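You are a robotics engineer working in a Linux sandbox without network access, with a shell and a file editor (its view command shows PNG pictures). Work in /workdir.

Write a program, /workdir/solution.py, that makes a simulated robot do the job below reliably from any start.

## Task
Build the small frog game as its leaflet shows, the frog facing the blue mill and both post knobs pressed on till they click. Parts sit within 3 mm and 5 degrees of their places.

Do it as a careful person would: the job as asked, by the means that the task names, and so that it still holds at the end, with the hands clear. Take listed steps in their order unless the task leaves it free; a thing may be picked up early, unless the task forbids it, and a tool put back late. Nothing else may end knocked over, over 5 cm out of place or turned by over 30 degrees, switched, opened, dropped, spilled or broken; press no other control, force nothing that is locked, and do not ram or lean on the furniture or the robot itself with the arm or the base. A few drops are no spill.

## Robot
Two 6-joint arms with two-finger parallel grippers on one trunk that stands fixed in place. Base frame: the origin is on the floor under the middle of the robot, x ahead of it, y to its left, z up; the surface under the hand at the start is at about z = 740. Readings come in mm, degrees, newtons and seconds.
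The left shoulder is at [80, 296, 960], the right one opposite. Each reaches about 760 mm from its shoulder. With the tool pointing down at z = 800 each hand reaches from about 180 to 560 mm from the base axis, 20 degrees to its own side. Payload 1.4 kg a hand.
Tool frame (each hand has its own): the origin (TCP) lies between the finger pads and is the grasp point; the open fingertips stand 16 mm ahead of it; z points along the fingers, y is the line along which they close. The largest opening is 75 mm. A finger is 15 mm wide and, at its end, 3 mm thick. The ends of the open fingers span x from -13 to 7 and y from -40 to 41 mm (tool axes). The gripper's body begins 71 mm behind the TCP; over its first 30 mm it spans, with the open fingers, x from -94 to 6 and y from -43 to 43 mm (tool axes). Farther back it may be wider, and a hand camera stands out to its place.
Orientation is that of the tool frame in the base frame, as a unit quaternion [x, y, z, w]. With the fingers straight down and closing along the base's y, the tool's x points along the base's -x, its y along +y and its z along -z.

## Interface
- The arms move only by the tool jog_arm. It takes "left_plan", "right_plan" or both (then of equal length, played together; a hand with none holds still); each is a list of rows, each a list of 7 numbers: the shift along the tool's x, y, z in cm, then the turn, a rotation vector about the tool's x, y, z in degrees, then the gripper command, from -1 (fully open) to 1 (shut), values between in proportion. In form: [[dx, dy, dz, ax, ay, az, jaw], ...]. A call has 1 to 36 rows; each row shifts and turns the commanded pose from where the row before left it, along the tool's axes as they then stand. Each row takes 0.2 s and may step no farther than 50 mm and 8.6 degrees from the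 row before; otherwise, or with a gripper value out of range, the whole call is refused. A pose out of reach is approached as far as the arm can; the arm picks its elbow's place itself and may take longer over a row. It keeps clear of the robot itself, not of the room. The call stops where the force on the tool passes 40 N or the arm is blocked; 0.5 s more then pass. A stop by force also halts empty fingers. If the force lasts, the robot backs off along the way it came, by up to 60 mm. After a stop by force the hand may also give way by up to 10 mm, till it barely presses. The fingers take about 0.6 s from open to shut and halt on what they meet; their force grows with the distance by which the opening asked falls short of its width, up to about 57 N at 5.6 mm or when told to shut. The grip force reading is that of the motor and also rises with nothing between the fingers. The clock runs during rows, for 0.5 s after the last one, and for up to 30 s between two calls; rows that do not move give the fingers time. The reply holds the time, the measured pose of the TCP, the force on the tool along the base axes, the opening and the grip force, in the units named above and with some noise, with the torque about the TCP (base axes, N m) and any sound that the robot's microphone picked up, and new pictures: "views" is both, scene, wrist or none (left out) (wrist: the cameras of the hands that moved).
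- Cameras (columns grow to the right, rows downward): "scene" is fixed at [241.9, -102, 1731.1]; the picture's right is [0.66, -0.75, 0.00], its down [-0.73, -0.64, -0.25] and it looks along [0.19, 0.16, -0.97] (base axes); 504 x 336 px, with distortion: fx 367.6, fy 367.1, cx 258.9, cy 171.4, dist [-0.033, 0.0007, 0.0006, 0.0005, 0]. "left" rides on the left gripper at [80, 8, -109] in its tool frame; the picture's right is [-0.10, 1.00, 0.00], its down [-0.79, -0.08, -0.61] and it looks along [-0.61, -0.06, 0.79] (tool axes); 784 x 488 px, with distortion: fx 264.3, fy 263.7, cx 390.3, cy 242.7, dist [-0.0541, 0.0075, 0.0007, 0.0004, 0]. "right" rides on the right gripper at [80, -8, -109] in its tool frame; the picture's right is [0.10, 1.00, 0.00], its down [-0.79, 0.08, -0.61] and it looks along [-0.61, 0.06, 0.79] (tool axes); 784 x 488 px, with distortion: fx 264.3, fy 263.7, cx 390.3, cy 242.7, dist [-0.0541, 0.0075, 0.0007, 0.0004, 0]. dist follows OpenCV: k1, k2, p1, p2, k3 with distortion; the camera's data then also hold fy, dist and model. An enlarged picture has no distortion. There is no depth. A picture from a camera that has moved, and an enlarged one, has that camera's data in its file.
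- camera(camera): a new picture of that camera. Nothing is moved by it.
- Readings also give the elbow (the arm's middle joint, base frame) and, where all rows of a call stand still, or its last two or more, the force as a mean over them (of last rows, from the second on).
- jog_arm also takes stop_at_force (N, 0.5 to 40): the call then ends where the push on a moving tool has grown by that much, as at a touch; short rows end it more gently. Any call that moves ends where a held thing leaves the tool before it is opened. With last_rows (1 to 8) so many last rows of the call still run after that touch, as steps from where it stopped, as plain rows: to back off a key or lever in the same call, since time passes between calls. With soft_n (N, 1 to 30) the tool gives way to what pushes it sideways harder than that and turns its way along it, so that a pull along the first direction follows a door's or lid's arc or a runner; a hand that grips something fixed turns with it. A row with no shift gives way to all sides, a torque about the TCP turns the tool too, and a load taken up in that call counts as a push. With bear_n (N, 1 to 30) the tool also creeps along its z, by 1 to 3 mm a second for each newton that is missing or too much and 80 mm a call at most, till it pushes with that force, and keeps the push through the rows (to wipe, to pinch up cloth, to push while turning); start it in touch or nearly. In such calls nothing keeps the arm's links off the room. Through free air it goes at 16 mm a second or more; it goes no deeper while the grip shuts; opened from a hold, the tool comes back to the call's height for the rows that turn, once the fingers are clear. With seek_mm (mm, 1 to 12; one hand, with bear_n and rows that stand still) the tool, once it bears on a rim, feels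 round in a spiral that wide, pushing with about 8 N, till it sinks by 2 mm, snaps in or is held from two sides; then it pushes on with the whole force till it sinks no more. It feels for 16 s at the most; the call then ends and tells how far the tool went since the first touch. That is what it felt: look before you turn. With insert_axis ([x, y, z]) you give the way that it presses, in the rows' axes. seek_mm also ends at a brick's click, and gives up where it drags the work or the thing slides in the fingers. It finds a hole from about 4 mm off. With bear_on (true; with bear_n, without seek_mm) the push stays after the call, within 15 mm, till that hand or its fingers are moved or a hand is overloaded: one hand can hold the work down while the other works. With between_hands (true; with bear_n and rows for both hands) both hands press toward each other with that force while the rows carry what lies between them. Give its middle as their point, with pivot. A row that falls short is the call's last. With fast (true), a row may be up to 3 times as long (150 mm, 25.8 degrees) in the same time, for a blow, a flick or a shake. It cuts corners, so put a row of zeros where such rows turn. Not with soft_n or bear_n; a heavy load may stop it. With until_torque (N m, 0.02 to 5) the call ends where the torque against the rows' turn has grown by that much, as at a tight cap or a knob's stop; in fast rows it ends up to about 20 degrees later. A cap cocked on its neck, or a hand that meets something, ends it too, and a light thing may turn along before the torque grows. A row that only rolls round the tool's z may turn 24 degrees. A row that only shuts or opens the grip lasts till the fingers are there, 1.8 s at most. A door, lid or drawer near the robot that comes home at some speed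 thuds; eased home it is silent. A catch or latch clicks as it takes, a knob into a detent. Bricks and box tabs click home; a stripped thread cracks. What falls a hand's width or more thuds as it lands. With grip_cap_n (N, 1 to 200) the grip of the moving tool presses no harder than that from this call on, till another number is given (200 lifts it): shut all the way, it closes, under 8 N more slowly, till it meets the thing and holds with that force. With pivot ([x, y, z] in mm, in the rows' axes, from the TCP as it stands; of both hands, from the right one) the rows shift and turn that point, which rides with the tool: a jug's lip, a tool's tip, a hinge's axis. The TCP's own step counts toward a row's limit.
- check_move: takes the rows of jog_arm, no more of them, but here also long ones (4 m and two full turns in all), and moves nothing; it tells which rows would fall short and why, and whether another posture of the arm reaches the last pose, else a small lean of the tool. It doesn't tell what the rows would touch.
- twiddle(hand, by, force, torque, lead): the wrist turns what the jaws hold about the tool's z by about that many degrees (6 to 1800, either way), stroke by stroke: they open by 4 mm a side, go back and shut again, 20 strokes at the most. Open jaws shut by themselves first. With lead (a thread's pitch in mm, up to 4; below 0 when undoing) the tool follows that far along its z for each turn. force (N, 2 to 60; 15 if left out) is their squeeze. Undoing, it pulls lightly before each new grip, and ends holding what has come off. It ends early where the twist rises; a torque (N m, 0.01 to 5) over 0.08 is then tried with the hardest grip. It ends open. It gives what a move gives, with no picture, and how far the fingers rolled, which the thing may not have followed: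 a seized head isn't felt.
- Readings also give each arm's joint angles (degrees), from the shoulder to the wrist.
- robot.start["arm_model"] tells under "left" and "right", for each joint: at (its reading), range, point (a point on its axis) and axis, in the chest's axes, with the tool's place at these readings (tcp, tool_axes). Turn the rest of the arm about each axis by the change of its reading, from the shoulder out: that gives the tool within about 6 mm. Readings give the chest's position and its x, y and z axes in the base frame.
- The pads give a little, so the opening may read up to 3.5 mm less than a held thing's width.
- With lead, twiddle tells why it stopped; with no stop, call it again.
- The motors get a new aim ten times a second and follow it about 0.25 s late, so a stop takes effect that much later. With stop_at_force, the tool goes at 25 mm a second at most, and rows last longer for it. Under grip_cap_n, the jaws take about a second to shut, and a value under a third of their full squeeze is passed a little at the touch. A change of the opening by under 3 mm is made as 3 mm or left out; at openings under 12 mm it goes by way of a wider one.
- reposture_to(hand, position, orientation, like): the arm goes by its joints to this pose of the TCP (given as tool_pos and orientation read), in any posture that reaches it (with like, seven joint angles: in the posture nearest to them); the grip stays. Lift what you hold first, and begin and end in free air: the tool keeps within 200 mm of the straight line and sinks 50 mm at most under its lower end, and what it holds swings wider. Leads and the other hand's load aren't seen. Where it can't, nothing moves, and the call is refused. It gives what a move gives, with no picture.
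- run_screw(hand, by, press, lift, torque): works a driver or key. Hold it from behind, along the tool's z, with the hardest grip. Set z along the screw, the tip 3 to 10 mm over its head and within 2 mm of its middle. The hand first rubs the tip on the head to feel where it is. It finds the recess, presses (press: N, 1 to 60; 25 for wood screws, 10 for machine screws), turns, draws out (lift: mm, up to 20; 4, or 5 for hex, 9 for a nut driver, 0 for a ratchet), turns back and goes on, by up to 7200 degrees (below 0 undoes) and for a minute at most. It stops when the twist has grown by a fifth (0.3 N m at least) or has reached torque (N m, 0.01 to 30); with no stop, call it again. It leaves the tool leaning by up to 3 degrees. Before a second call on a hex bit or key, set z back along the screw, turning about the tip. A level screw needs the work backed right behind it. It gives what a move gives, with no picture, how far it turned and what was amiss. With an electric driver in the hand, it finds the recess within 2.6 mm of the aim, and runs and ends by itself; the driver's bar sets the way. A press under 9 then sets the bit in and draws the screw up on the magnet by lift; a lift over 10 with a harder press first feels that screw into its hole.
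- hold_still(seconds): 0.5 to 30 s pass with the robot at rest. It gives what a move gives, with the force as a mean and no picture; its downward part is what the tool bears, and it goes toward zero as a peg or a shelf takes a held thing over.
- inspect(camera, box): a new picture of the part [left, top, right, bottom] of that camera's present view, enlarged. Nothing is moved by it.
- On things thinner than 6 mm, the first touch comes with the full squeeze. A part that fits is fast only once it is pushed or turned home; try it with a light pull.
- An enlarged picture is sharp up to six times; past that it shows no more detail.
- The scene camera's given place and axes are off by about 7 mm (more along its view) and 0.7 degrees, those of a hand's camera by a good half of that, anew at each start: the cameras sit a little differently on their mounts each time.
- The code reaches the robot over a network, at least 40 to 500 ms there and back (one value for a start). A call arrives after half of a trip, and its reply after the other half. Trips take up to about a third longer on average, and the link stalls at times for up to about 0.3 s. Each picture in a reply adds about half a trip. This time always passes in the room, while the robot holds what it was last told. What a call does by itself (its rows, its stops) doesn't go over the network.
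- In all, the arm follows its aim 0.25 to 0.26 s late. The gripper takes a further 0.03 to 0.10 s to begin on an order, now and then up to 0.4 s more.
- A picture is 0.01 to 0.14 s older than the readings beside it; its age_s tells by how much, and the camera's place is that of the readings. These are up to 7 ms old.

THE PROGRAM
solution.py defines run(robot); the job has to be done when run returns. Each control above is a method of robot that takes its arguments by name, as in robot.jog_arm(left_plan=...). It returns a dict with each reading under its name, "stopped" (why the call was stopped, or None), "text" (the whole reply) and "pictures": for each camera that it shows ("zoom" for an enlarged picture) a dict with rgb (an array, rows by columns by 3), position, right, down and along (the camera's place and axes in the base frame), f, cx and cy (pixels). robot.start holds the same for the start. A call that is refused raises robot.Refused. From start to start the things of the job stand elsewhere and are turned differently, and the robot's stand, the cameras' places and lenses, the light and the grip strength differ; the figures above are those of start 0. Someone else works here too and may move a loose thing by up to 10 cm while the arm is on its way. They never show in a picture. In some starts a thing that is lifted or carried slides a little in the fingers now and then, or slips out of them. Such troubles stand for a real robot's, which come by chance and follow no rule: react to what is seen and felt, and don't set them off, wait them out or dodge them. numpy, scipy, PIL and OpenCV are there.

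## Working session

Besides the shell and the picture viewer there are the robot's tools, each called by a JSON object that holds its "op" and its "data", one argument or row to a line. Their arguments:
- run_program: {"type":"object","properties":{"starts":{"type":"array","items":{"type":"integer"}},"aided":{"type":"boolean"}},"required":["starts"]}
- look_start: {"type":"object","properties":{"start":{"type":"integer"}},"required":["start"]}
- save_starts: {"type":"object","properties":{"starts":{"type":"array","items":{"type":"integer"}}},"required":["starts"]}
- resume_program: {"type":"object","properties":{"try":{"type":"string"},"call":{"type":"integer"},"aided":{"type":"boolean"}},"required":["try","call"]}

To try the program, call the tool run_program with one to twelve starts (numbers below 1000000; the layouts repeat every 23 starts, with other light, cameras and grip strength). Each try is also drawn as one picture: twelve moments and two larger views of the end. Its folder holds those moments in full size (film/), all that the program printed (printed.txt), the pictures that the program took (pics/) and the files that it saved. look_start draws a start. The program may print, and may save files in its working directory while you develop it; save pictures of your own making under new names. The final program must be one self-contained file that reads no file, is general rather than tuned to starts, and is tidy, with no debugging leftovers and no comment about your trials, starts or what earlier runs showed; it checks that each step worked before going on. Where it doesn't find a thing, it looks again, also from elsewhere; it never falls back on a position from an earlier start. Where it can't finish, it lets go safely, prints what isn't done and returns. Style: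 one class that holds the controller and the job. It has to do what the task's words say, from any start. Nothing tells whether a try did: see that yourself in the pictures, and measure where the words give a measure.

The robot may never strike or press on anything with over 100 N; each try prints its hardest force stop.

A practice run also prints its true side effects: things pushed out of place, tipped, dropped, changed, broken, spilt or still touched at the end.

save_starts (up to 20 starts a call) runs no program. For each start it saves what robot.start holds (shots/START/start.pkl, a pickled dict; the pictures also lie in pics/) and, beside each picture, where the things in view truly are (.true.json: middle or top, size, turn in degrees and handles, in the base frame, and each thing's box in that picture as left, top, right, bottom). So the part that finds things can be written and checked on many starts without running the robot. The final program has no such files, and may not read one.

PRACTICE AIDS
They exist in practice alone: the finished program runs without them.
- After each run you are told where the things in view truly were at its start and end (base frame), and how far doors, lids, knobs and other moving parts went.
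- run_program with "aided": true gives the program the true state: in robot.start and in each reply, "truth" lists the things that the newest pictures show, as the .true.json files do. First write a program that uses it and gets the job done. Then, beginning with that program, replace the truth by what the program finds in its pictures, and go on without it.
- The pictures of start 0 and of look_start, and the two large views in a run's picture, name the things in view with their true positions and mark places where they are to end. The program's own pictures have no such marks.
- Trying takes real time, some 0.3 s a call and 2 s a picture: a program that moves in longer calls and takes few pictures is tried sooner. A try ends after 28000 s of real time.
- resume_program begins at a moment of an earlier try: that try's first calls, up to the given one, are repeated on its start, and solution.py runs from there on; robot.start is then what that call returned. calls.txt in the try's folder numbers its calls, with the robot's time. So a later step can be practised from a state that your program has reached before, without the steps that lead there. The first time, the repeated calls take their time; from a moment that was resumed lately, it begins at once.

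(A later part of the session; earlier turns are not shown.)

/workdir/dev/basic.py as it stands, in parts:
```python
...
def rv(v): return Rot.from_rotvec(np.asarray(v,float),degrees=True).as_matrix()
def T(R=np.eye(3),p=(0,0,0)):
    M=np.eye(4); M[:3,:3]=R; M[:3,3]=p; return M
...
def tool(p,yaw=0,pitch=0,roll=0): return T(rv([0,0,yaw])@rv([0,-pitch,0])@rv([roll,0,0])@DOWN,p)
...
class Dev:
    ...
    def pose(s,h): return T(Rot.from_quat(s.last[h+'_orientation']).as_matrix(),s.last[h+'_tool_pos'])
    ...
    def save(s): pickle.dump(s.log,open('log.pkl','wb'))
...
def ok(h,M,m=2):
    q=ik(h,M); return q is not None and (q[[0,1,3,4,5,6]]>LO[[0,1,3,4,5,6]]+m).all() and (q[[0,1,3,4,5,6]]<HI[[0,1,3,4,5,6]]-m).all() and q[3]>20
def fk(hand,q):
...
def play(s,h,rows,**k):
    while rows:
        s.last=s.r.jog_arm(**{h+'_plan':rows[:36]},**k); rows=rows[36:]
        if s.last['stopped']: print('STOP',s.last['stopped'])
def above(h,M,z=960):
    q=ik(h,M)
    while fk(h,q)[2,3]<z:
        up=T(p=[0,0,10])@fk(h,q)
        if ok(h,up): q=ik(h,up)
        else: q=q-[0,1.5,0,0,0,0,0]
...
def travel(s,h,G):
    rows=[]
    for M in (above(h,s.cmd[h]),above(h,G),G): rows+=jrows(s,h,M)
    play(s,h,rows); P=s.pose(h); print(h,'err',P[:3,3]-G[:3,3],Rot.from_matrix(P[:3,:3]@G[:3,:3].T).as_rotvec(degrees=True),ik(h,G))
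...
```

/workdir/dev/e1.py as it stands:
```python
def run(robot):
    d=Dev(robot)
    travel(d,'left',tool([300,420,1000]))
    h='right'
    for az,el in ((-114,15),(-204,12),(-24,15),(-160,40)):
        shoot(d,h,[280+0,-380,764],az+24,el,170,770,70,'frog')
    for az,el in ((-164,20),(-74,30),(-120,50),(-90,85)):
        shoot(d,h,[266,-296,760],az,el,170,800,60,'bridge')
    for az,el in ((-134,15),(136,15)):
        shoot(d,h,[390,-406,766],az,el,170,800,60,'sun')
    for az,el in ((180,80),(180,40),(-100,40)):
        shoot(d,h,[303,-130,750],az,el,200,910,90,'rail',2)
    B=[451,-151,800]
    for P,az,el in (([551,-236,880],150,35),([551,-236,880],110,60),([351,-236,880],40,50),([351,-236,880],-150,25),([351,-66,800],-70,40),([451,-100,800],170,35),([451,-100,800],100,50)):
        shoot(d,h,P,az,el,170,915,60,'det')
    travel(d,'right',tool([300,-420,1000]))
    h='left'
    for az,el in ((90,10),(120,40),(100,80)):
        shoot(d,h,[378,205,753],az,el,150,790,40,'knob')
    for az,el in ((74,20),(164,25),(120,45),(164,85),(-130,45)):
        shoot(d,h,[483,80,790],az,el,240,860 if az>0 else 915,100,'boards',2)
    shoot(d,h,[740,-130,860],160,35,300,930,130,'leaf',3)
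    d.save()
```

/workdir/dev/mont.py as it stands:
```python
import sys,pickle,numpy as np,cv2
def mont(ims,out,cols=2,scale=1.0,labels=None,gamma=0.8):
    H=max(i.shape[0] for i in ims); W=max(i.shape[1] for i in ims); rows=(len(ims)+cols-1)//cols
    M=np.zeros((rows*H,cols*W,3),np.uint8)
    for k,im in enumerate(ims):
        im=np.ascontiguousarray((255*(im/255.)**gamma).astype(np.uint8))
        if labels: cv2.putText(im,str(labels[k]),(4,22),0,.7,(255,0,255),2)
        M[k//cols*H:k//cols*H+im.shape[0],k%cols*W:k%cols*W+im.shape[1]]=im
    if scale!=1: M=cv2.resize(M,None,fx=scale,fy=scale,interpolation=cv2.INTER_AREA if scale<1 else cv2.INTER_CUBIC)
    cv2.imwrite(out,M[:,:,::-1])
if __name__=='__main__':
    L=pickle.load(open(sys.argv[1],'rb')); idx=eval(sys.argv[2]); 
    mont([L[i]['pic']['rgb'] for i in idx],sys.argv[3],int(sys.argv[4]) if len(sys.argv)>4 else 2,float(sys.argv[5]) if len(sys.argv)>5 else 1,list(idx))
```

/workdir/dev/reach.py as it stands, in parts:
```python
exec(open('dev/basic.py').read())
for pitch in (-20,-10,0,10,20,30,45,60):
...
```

View /workdir/pics/a.png

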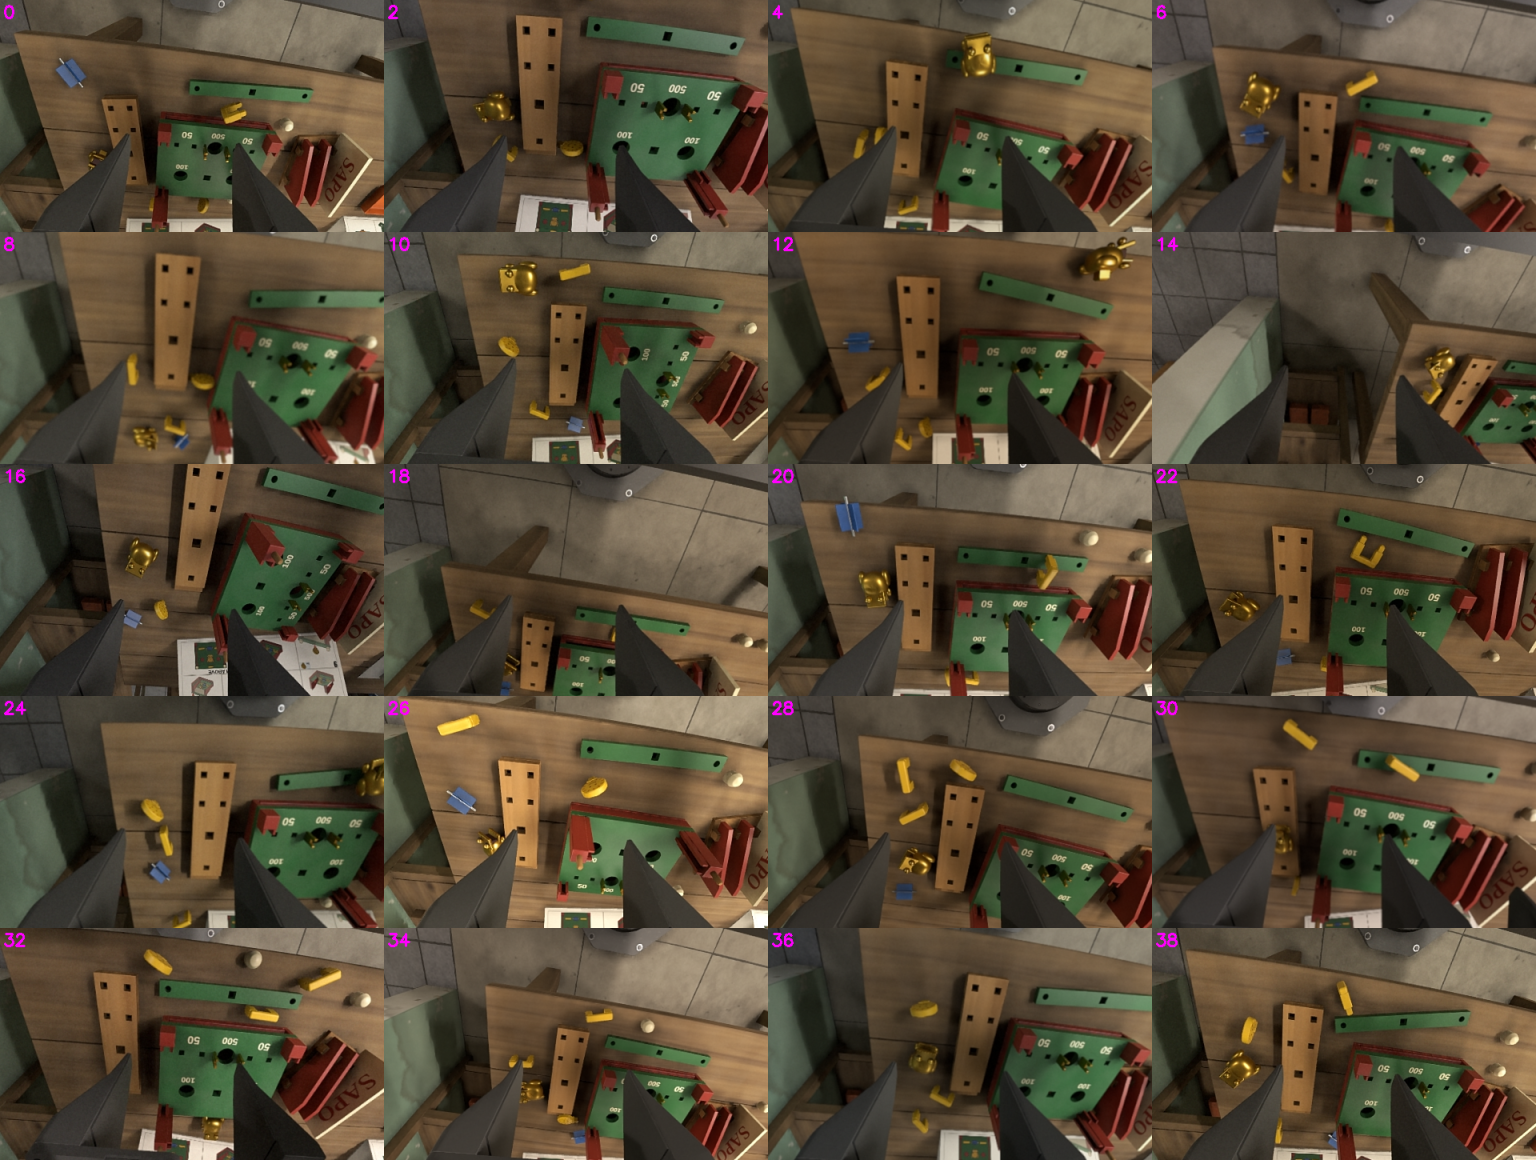

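```bash
cd /workdir; head -c 1500 runs/007_start10/printed.txt; echo; head -8 runs/007_start10/calls.txt | cut -c1-400; python3 -c "
import pickle
L=pickle.load(open('runs/007_start10/log.pkl','rb'))
print([(i,l['tag'][:4],int(l['box'] is not None)) for i,l in enumerate(L) if l['hand']=='left'])
print(L[0]['read']['text'])"
```

```text
left err [-1.1  1.2 -2. ] [0.23 0.57 0.23] [-22.91   7.99   0.    91.49  80.52  90.   -22.91]
right err [ 0.12 -1.68  3.15] [-0.69 -0.32  0.16] [ -38.44   48.91    0.     92.62   82.73   52.39 -110.96]
right err [ 10.76 -24.59  74.28] [-0.63  0.26  0.01] [-63.91   2.76   0.   170.77 -21.83  35.95 -23.48]
no view frog 0 15
right err [ 12.31 -22.38  75.56] [ 0.1  -0.64 -0.06] [-31.78   3.74   0.   142.24  28.76  63.36 -65.87]
right err [ 10.71 -23.53  75.11] [-0.55  0.27  0.22] [-36.67 -13.04   0.   169.23  18.82  28.86 -54.51]
right err [-36.48  13.14 204.47] [  5.35 -10.39 -56.35] [ -16.39   32.68    0.    111.55   77.26   57.2  -112.91]
right err [-25.64  -1.9  222.51] [ 36.94  -6.7  -18.86] [ -1.73  -7.18   0.   150.8   24.27  72.78 -56.5 ]
right err [  7.7  -52.7  223.73] [ 62.36   4.04 -69.3 ] [ 34.09  -4.57   0.   150.06  34.01  92.61 -75.24]
right err [-146.4   161.2   206.28] [-20.67  -4.06  12.49] [-47.59  46.22   0.    94.    61.33  21.8  -73.21]
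right err [-106.56   79.68  216.28] [-0.37  5.33 91.19] [ -4.25   2.64   0.   170.36 -49.09 117.86  38.61]
right err [ -83.76 -158.8   157.94] [ 37.72 -39.75  25.42] [31.58 21.28  0.   90.48 67.   91.98 25.39]
right err [  69.93 -154.62  162.63] [25.73 -6.2  36.47] [ 74.58 -19.18   0.   135.15  53.26 127.03  67.68]
right err [-47.47 -20.46 156.98] [ 12.92  -4.77 -28.07] [ -8.17  -3.42   0.   122.34  61.85  48.01 -69.06]
right err [-294.49  -53.75  162.17] [ 19.54 -19.37  65.59] [ 13.26  33.01   0.    75.75  44.58 110.35  37.
1 3.8 s jog_arm
2 10.3 s jog_arm
3 10.4 s camera
4 10.7 s inspect
5 17.3 s jog_arm
6 17.4 s camera
7 17.7 s inspect
8 25.6 s jog_arm
[(47, 'knob', 0), (48, 'knob', 1), (49, 'knob', 0), (50, 'knob', 1), (51, 'boar', 0), (52, 'boar', 1), (53, 'boar', 1), (54, 'boar', 1), (55, 'boar', 1), (56, 'boar', 0), (57, 'boar', 1), (58, 'boar', 1), (59, 'boar', 1), (60, 'boar', 1), (61, 'boar', 0), (62, 'boar', 1), (63, 'boar', 1), (64, 'boar', 1), (65, 'boar', 1), (66, 'boar', 0), (67, 'boar', 1), (68, 'boar', 1), (69, 'boar', 1), (70, 'boar', 1), (71, 'boar', 0), (72, 'boar', 1), (73, 'boar', 1), (74, 'boar', 1), (75, 'boar', 1), (76, 'leaf', 0), (77, 'leaf', 1), (78, 'leaf', 1), (79, 'leaf', 1), (80, 'leaf', 1), (81, 'leaf', 1), (82, 'leaf', 1), (83, 'leaf', 1), (84, 'leaf', 1), (85, 'leaf', 1)]
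taken
```

```bash
cd /workdir; python3 - <<'E'
s=open('dev/basic.py').read()
s=s.replace("""        if s.last['stopped']: print('STOP',s.last['stopped'])
""","""        if s.last['stopped']: print('STOP',s.last['stopped'])
        odd=[l for l in s.last['text'].split('\\n') if not l.startswith(('left_','right_','chest','clock')) and 'allow a turn' not in l]
        if odd: print(odd,[k for k in s.last if not k.startswith(('left_','right_'))])
    if np.linalg.norm(s.pose(h)[:3,3]-s.cmd[h][:3,3])>15: print('resync',s.last[h+'_joint angles']); s.cmd[h]=s.pose(h)
""")
s=s.replace("and q[3]>20","and 20<q[3]<160")
open('dev/basic.py','w').write(s)
s=open('dev/e1.py').read()
s=s[:s.index("    travel(d,'right',tool([300,-420")]+"    d.save()\n"
open('dev/e1.py','w').write(s)
E
cat dev/basic.py dev/e1.py > solution.py; python3 dev/mont.py runs/007_start10/log.pkl "[48,50,51,56,61,66]" pics/a.png;  python3 dev/mont.py runs/007_start10/log.pkl "[77,80,83,78,81,84,79,82,85]" pics/b.png 3 0.75
```

```text
(no output)
```

{"op": "run_program", "data": {
  "starts": [10],
  "aided": true
}}

```text
start 10: the program ran to its end; ended at 118 s after 67 calls; force stops 0; side effects: none; picture: runs/008_start10/film.png
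truly, at the start (base frame, mm): small frog game base middle [451.0, -151.0, 818.0], turned 180.0 degrees; brass frog middle [280.0, -380.0, 764.0], turned 0.0 degrees; blue mill middle [607.0, -268.0, 753.0], turned -114.0 degrees; yellow bridge middle [550.0, -356.0, 760.0], turned -119.0 degrees; sloping side board middle [472.0, 44.0, 785.0], turned -16.0 degrees; yellow bridge middle [266.0, -296.0, 760.0], turned -74.0 degrees; sloping side board middle [483.0, 80.0, 785.0], turned -16.0 degrees; lettered back board middle [493.0, 117.0, 794.0], turned -16.0 degrees; top rail middle [303.0, -130.0, 746.0], turned -92.0 degrees; yellow sun middle [390.0, -406.0, 766.0], turned -134.0 degrees; post knob middle [342.0, 60.0, 753.0], turned 132.0 degrees; post knob middle [378.0, 205.0, 753.0], turned -3.0 degrees; peg holder middle [432.0, -303.0, 752.0], turned -91.0 degrees; board holder middle [483.0, 80.0, 754.0], turned -16.0 degrees
truly, at the end (base frame, mm): small frog game base middle [451.0, -151.0, 818.0], turned 180.0 degrees; brass frog middle [280.0, -380.0, 764.0], turned 0.0 degrees; blue mill middle [607.0, -268.0, 753.0], turned -114.0 degrees; yellow bridge middle [550.0, -356.0, 760.0], turned -119.0 degrees; sloping side board middle [472.0, 44.0, 785.0], turned -16.0 degrees; yellow bridge middle [266.0, -296.0, 760.0], turned -74.0 degrees; sloping side board middle [483.0, 80.0, 785.0], turned -16.0 degrees; lettered back board middle [493.0, 117.0, 794.0], turned -16.0 degrees; top rail middle [303.0, -130.0, 746.0], turned -92.0 degrees; yellow sun middle [390.0, -406.0, 766.0], turned -134.0 degrees; post knob middle [342.0, 60.0, 753.0], turned 132.0 degrees; post knob middle [378.0, 205.0, 753.0], turned -3.0 degrees; board holder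 middle [483.0, 80.0, 754.0], turned -16.0 degrees; brass follower middle [340.0, 450.0, 745.0], turned -90.0 degrees; piston spacer middle [340.0, 550.0, 752.0], turned -90.0 degrees; piston wing nut middle [430.0, 420.0, 751.0], turned -90.0 degrees
 0.15] [-73.41  19.68   0.   157.78  -3.64  21.81 -28.45]
no view frog 0 15
right err [4.91 1.92 3.86] [ 0.29 -1.19 -0.09] [-31.78   3.74   0.   142.24  28.76  63.36 -65.87]
["right hand out of reach, approached as far as the arm can: row 15 (row 15: the arm would meet the robot's body; short by 12.0 mm and 6.0 degrees)"] ['stopped', 'text', 'clock', 'right hand out of reach, approached as far as the arm can', "right joints allow a turn about the tool's z of", 'chest position', 'chest axes', 'truth', 'pictures']
resync [-42.4, -16.9, 0.0, 138.5, 75.0, 28.1, -66.2]
right err [  2.76 -12.01 125.46] [-5.72  0.46  3.43] [-43.68   9.01   0.   158.12  31.87  23.12 -64.9 ]
right err [0.52 3.64 5.87] [ 0.73 -0.47 -1.18] [ -16.39   32.68    0.    111.55   77.26   57.2  -112.91]
right err [1.06 5.6  3.91] [ 0.9  -0.57 -0.6 ] [ -1.73  -7.18   0.   150.8   24.27  72.78 -56.5 ]
["right hand out of reach, approached as far as the arm can: row 28 (row 28: the arm would meet the robot's body; short by 5.0 mm and 0.0 degrees)"] ['stopped', 'text', 'clock', 'right hand out of reach, approached as far as the arm can', "right joints allow a turn about the tool's z of", 'chest position', 'chest axes', 'truth', 'pictures']
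right err [2.   6.9  8.33] [ 1.04 -0.34 -1.07] [ 34.09  -4.57   0.   150.06  34.01  92.61 -75.24]
right err [0.9  1.2  7.78] [-0.21 -0.08 -0.03] [-47.59  46.22   0.    94.    61.33  21.8  -73.21]
right err [1.93 4.58 7.3 ] [ 0.89 -0.27 -0.31] [ 11.2    6.6    0.   153.94 -15.01 137.16  32.34]
right err [ 6.44  2.61 12.04] [ 0.67 -0.97 -0.67] [26.32 16.27  0.   96.79 62.13 87.7  35.07]
right err [5.07 5.23 7.74] [ 1.24  0.2  -0.97] [ 73.95 -19.3    0.   135.06  56.55 127.83  72.59]
right err [1.07 1.72 8.76] [ 0.06 -0.27 -0.77] [ -5.05 -14.37   0.   131.27  59.68  51.35 -83.26]
right err [ 4.12 -0.8  12.67] [ 1.09 -0.74 -0.35] [ 14.58  34.44   0.    72.77  48.31 116.77  37.61]
right err [0.74 0.83 7.63] [ 0.27 -0.37 -0.19] [  4.08  49.75   0.    42.49  80.92 100.58  86.28]
right err [2.63 1.58 4.9 ] [ 0.73  0.22 -0.73] [  5.25  23.26   0.    86.34  74.07 107.61 103.34]
right err [1.82 4.   8.18] [ 0.72 -0.21 -0.94] [  1.39 -26.41   0.   144.05  19.76  68.67 -15.32]
right err [ 4.3   0.09 11.5 ] [ 0.59 -0.62 -1.27] [ 17.03  19.03   0.    95.18  66.12  50.97 -88.16]
right err [ 4.12  2.89 14.01] [ 0.92 -0.18 -0.22] [ 43.41  -1.09   0.   125.17  18.73 123.95  54.23]
right err [2.95 1.34 5.98] [ 0.09  0.13 -0.19] [ 37.07  44.11   0.    53.22  79.13 119.81 113.94]
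```

View /workdir/pics/a.png

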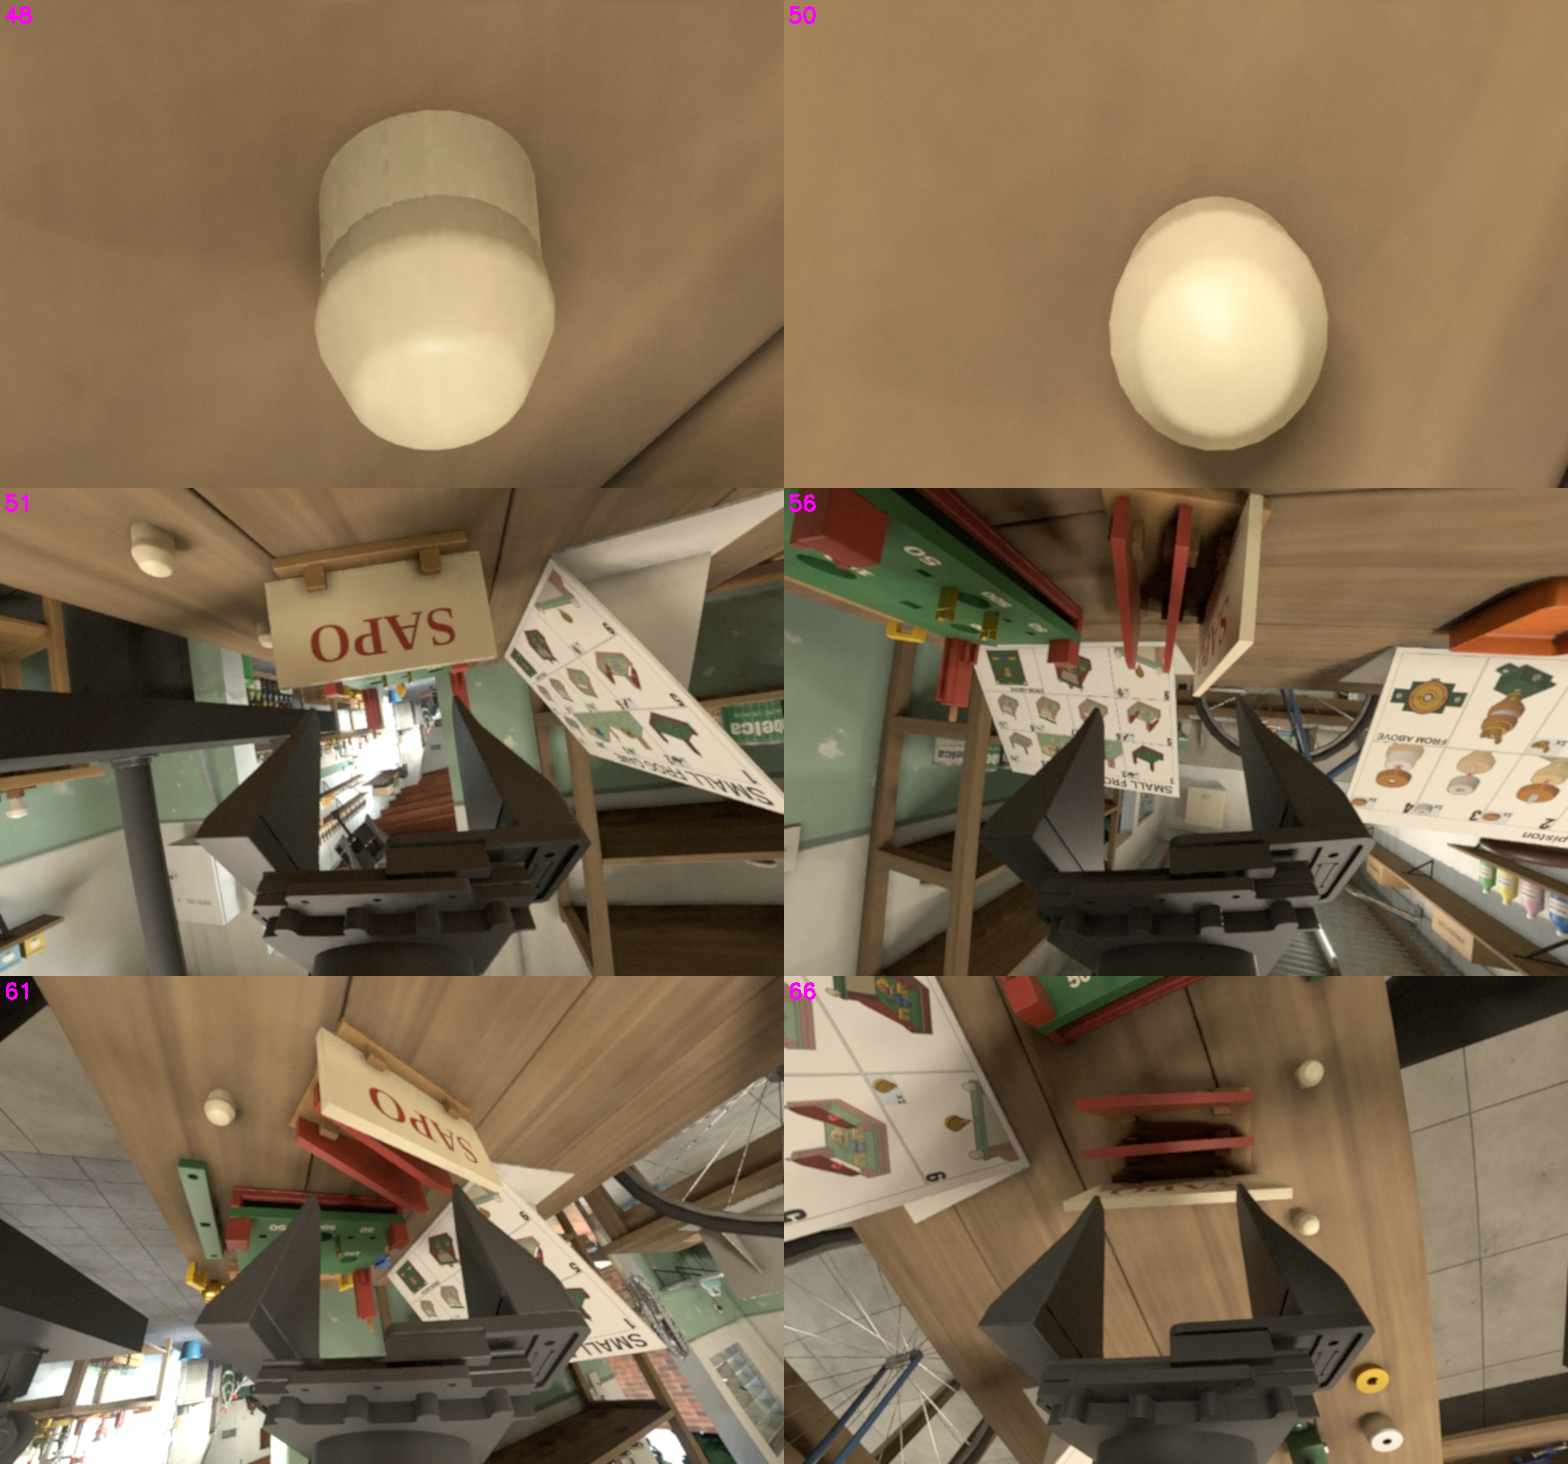

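```bash
cd /workdir; python3 -c "
import pickle
L=pickle.load(open('runs/008_start10/log.pkl','rb'))
print([(i,l['tag'][:4]) for i,l in enumerate(L) if l['box'] is not None])"; python3 dev/mont.py runs/008_start10/log.pkl "[1,3,9,11,15,17]" pics/a.png 2 0.9;  python3 dev/mont.py runs/008_start10/log.pkl "[34,36,38,42,44,46]" pics/c.png 2 0.9
```

```text
[(1, 'frog'), (3, 'frog'), (5, 'frog'), (7, 'brid'), (9, 'brid'), (11, 'brid'), (13, 'brid'), (15, 'sun'), (17, 'sun'), (19, 'rail'), (20, 'rail'), (21, 'rail'), (22, 'rail'), (24, 'rail'), (25, 'rail'), (26, 'rail'), (27, 'rail'), (29, 'rail'), (30, 'rail'), (31, 'rail'), (32, 'rail'), (34, 'det'), (36, 'det'), (38, 'det'), (40, 'det'), (42, 'det'), (44, 'det'), (46, 'det')]
```

View /workdir/pics/a.png

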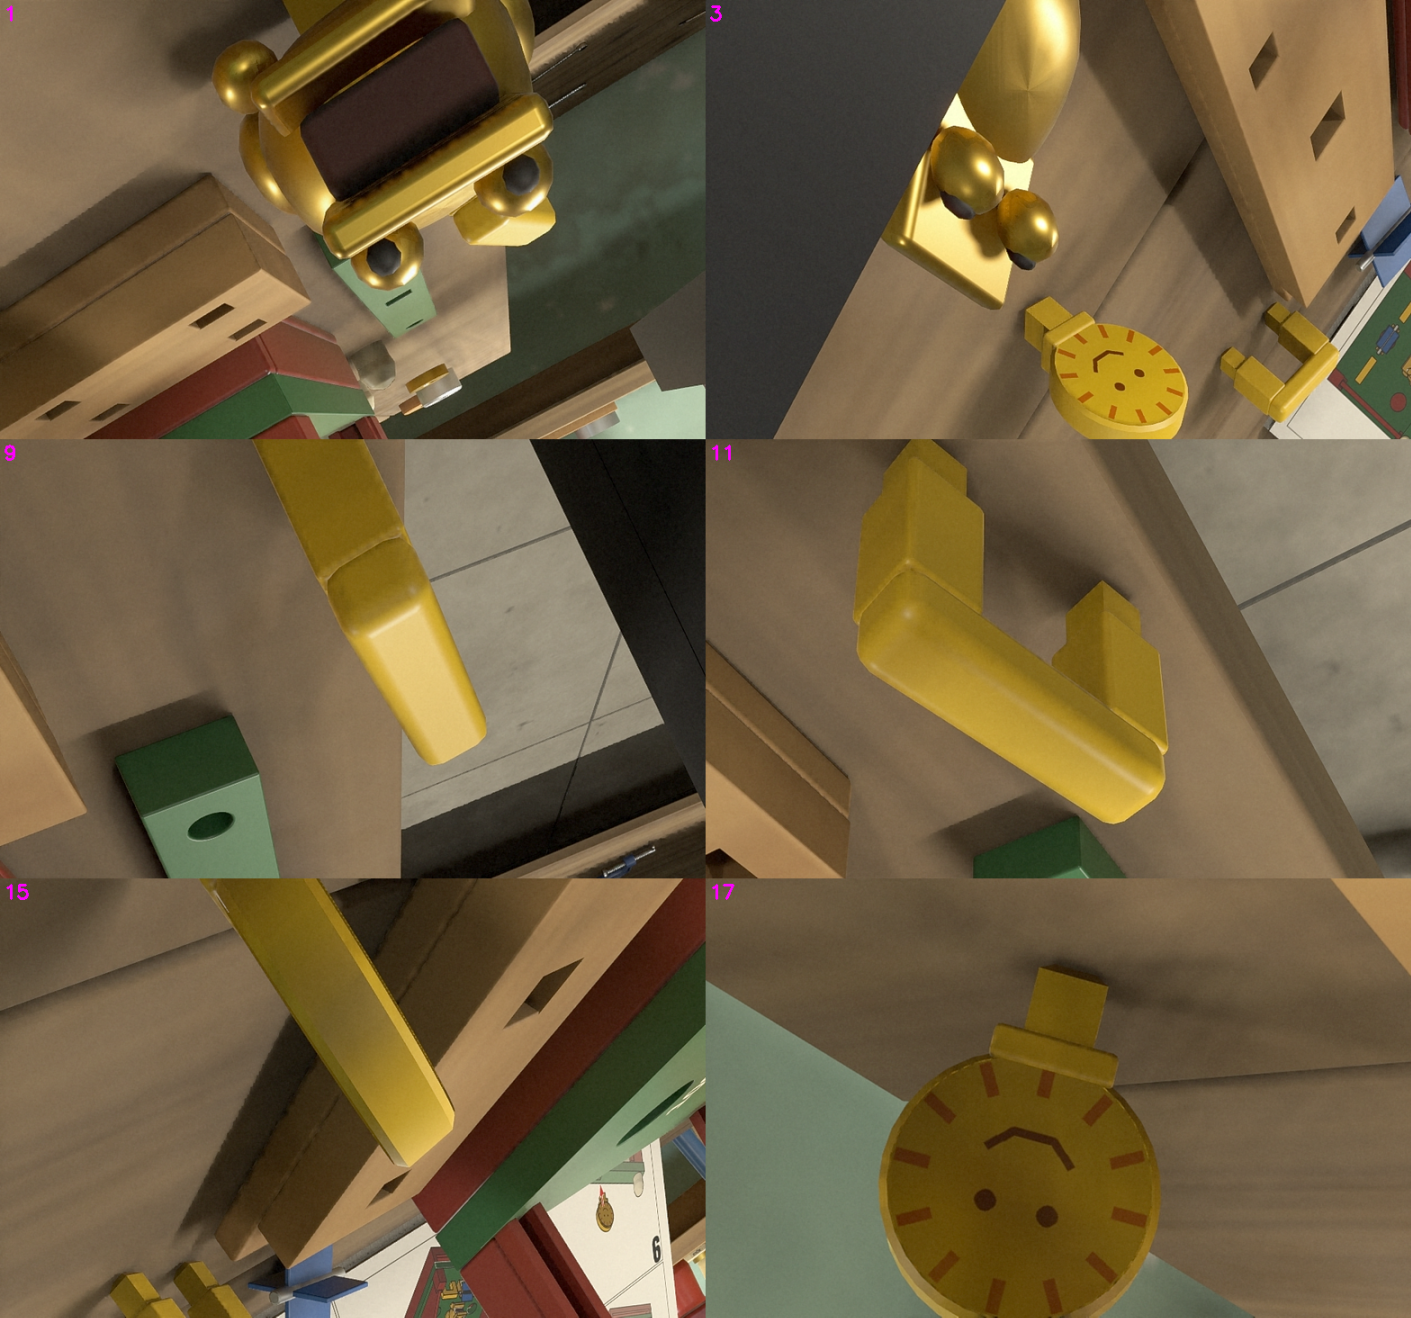

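View /workdir/pics/c.png

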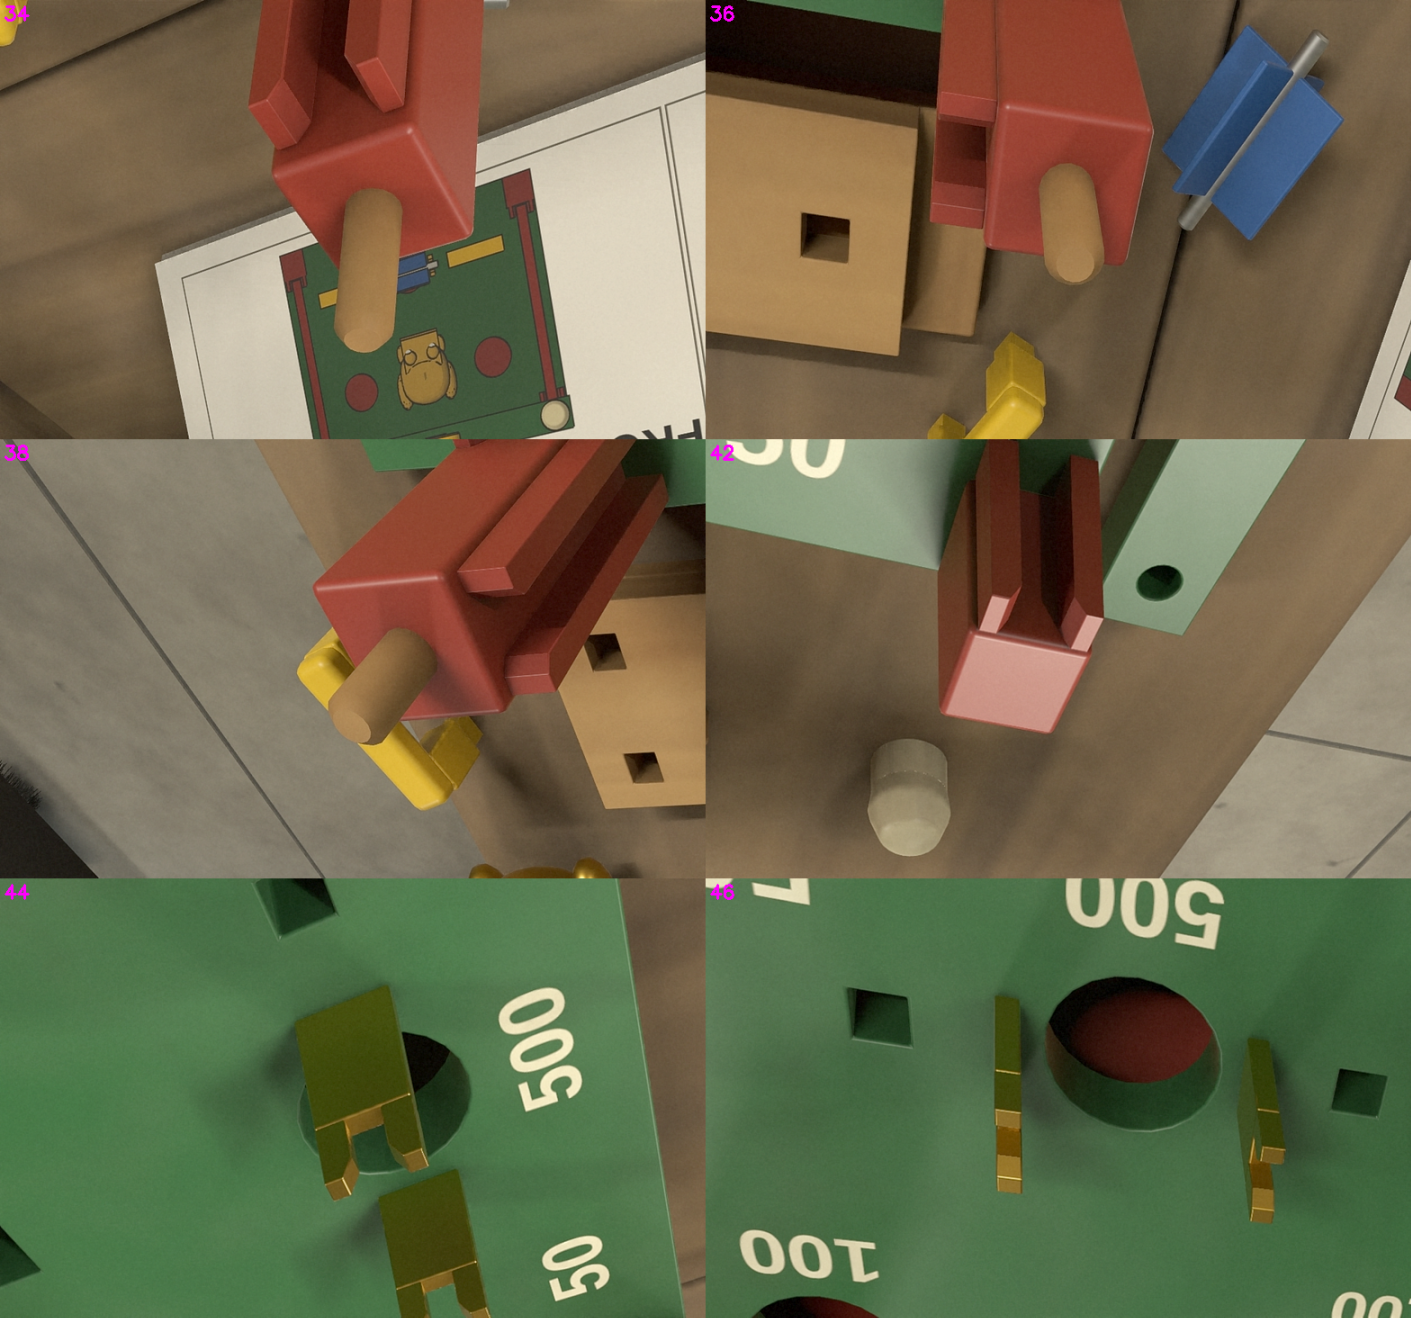

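```bash
cd /workdir; cat > dev/rect.py <<'E'
exec(open('dev/basic.py').read())
import sys; sys.path.insert(0,'dev')
from mont import mont
def proj(p,X,C=None):
    if C is None: C=T(np.c_[p['right'],p['down'],p['along']],p['position'])
    c=(X-C[:3,3])@C[:3,:3]; xy=c[:,:2]/c[:,2:]
    if 'dist' in p:
        k=p['dist']; r2=(xy**2).sum(1,keepdims=True); x,y=xy[:,:1],xy[:,1:]
        xy=xy*(1+k[0]*r2+k[1]*r2**2)+np.c_[2*k[2]*x*y+k[3]*(r2+2*x*x),k[2]*(r2+2*y*y)+2*k[3]*x*y]
    return xy*[p['f'],p.get('fy',p['f'])]+[p['cx'],p['cy']]
if __name__=='__main__':
    L=pickle.load(open('runs/006_start22/log.pkl','rb'))
    B=T(rv([0,0,-90]),[455,-130,740]); out=[]
    for i in (0,5,10,15):
        gx,gy=np.meshgrid(np.arange(-140,140,.4),np.arange(120,-120,-.4))
        X=np.c_[gx.ravel(),gy.ravel(),np.full(gx.size,38.)]@B[:3,:3].T+B[:3,3]
        u=proj(L[i]['pic'],X).astype(np.float32).reshape(*gx.shape,2)
        im=cv2.remap(L[i]['pic']['rgb'],u[...,0],u[...,1],cv2.INTER_CUBIC)
        for x in range(-120,121,20): im[::4,int((x+140)/.4)]=255
        for y in range(-100,101,20): im[int((120-y)/.4),::4]=255
        out.append(im)
    mont(out,'pics/a.png',2)
E
python3 dev/rect.py
```

```text
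(no output)
```

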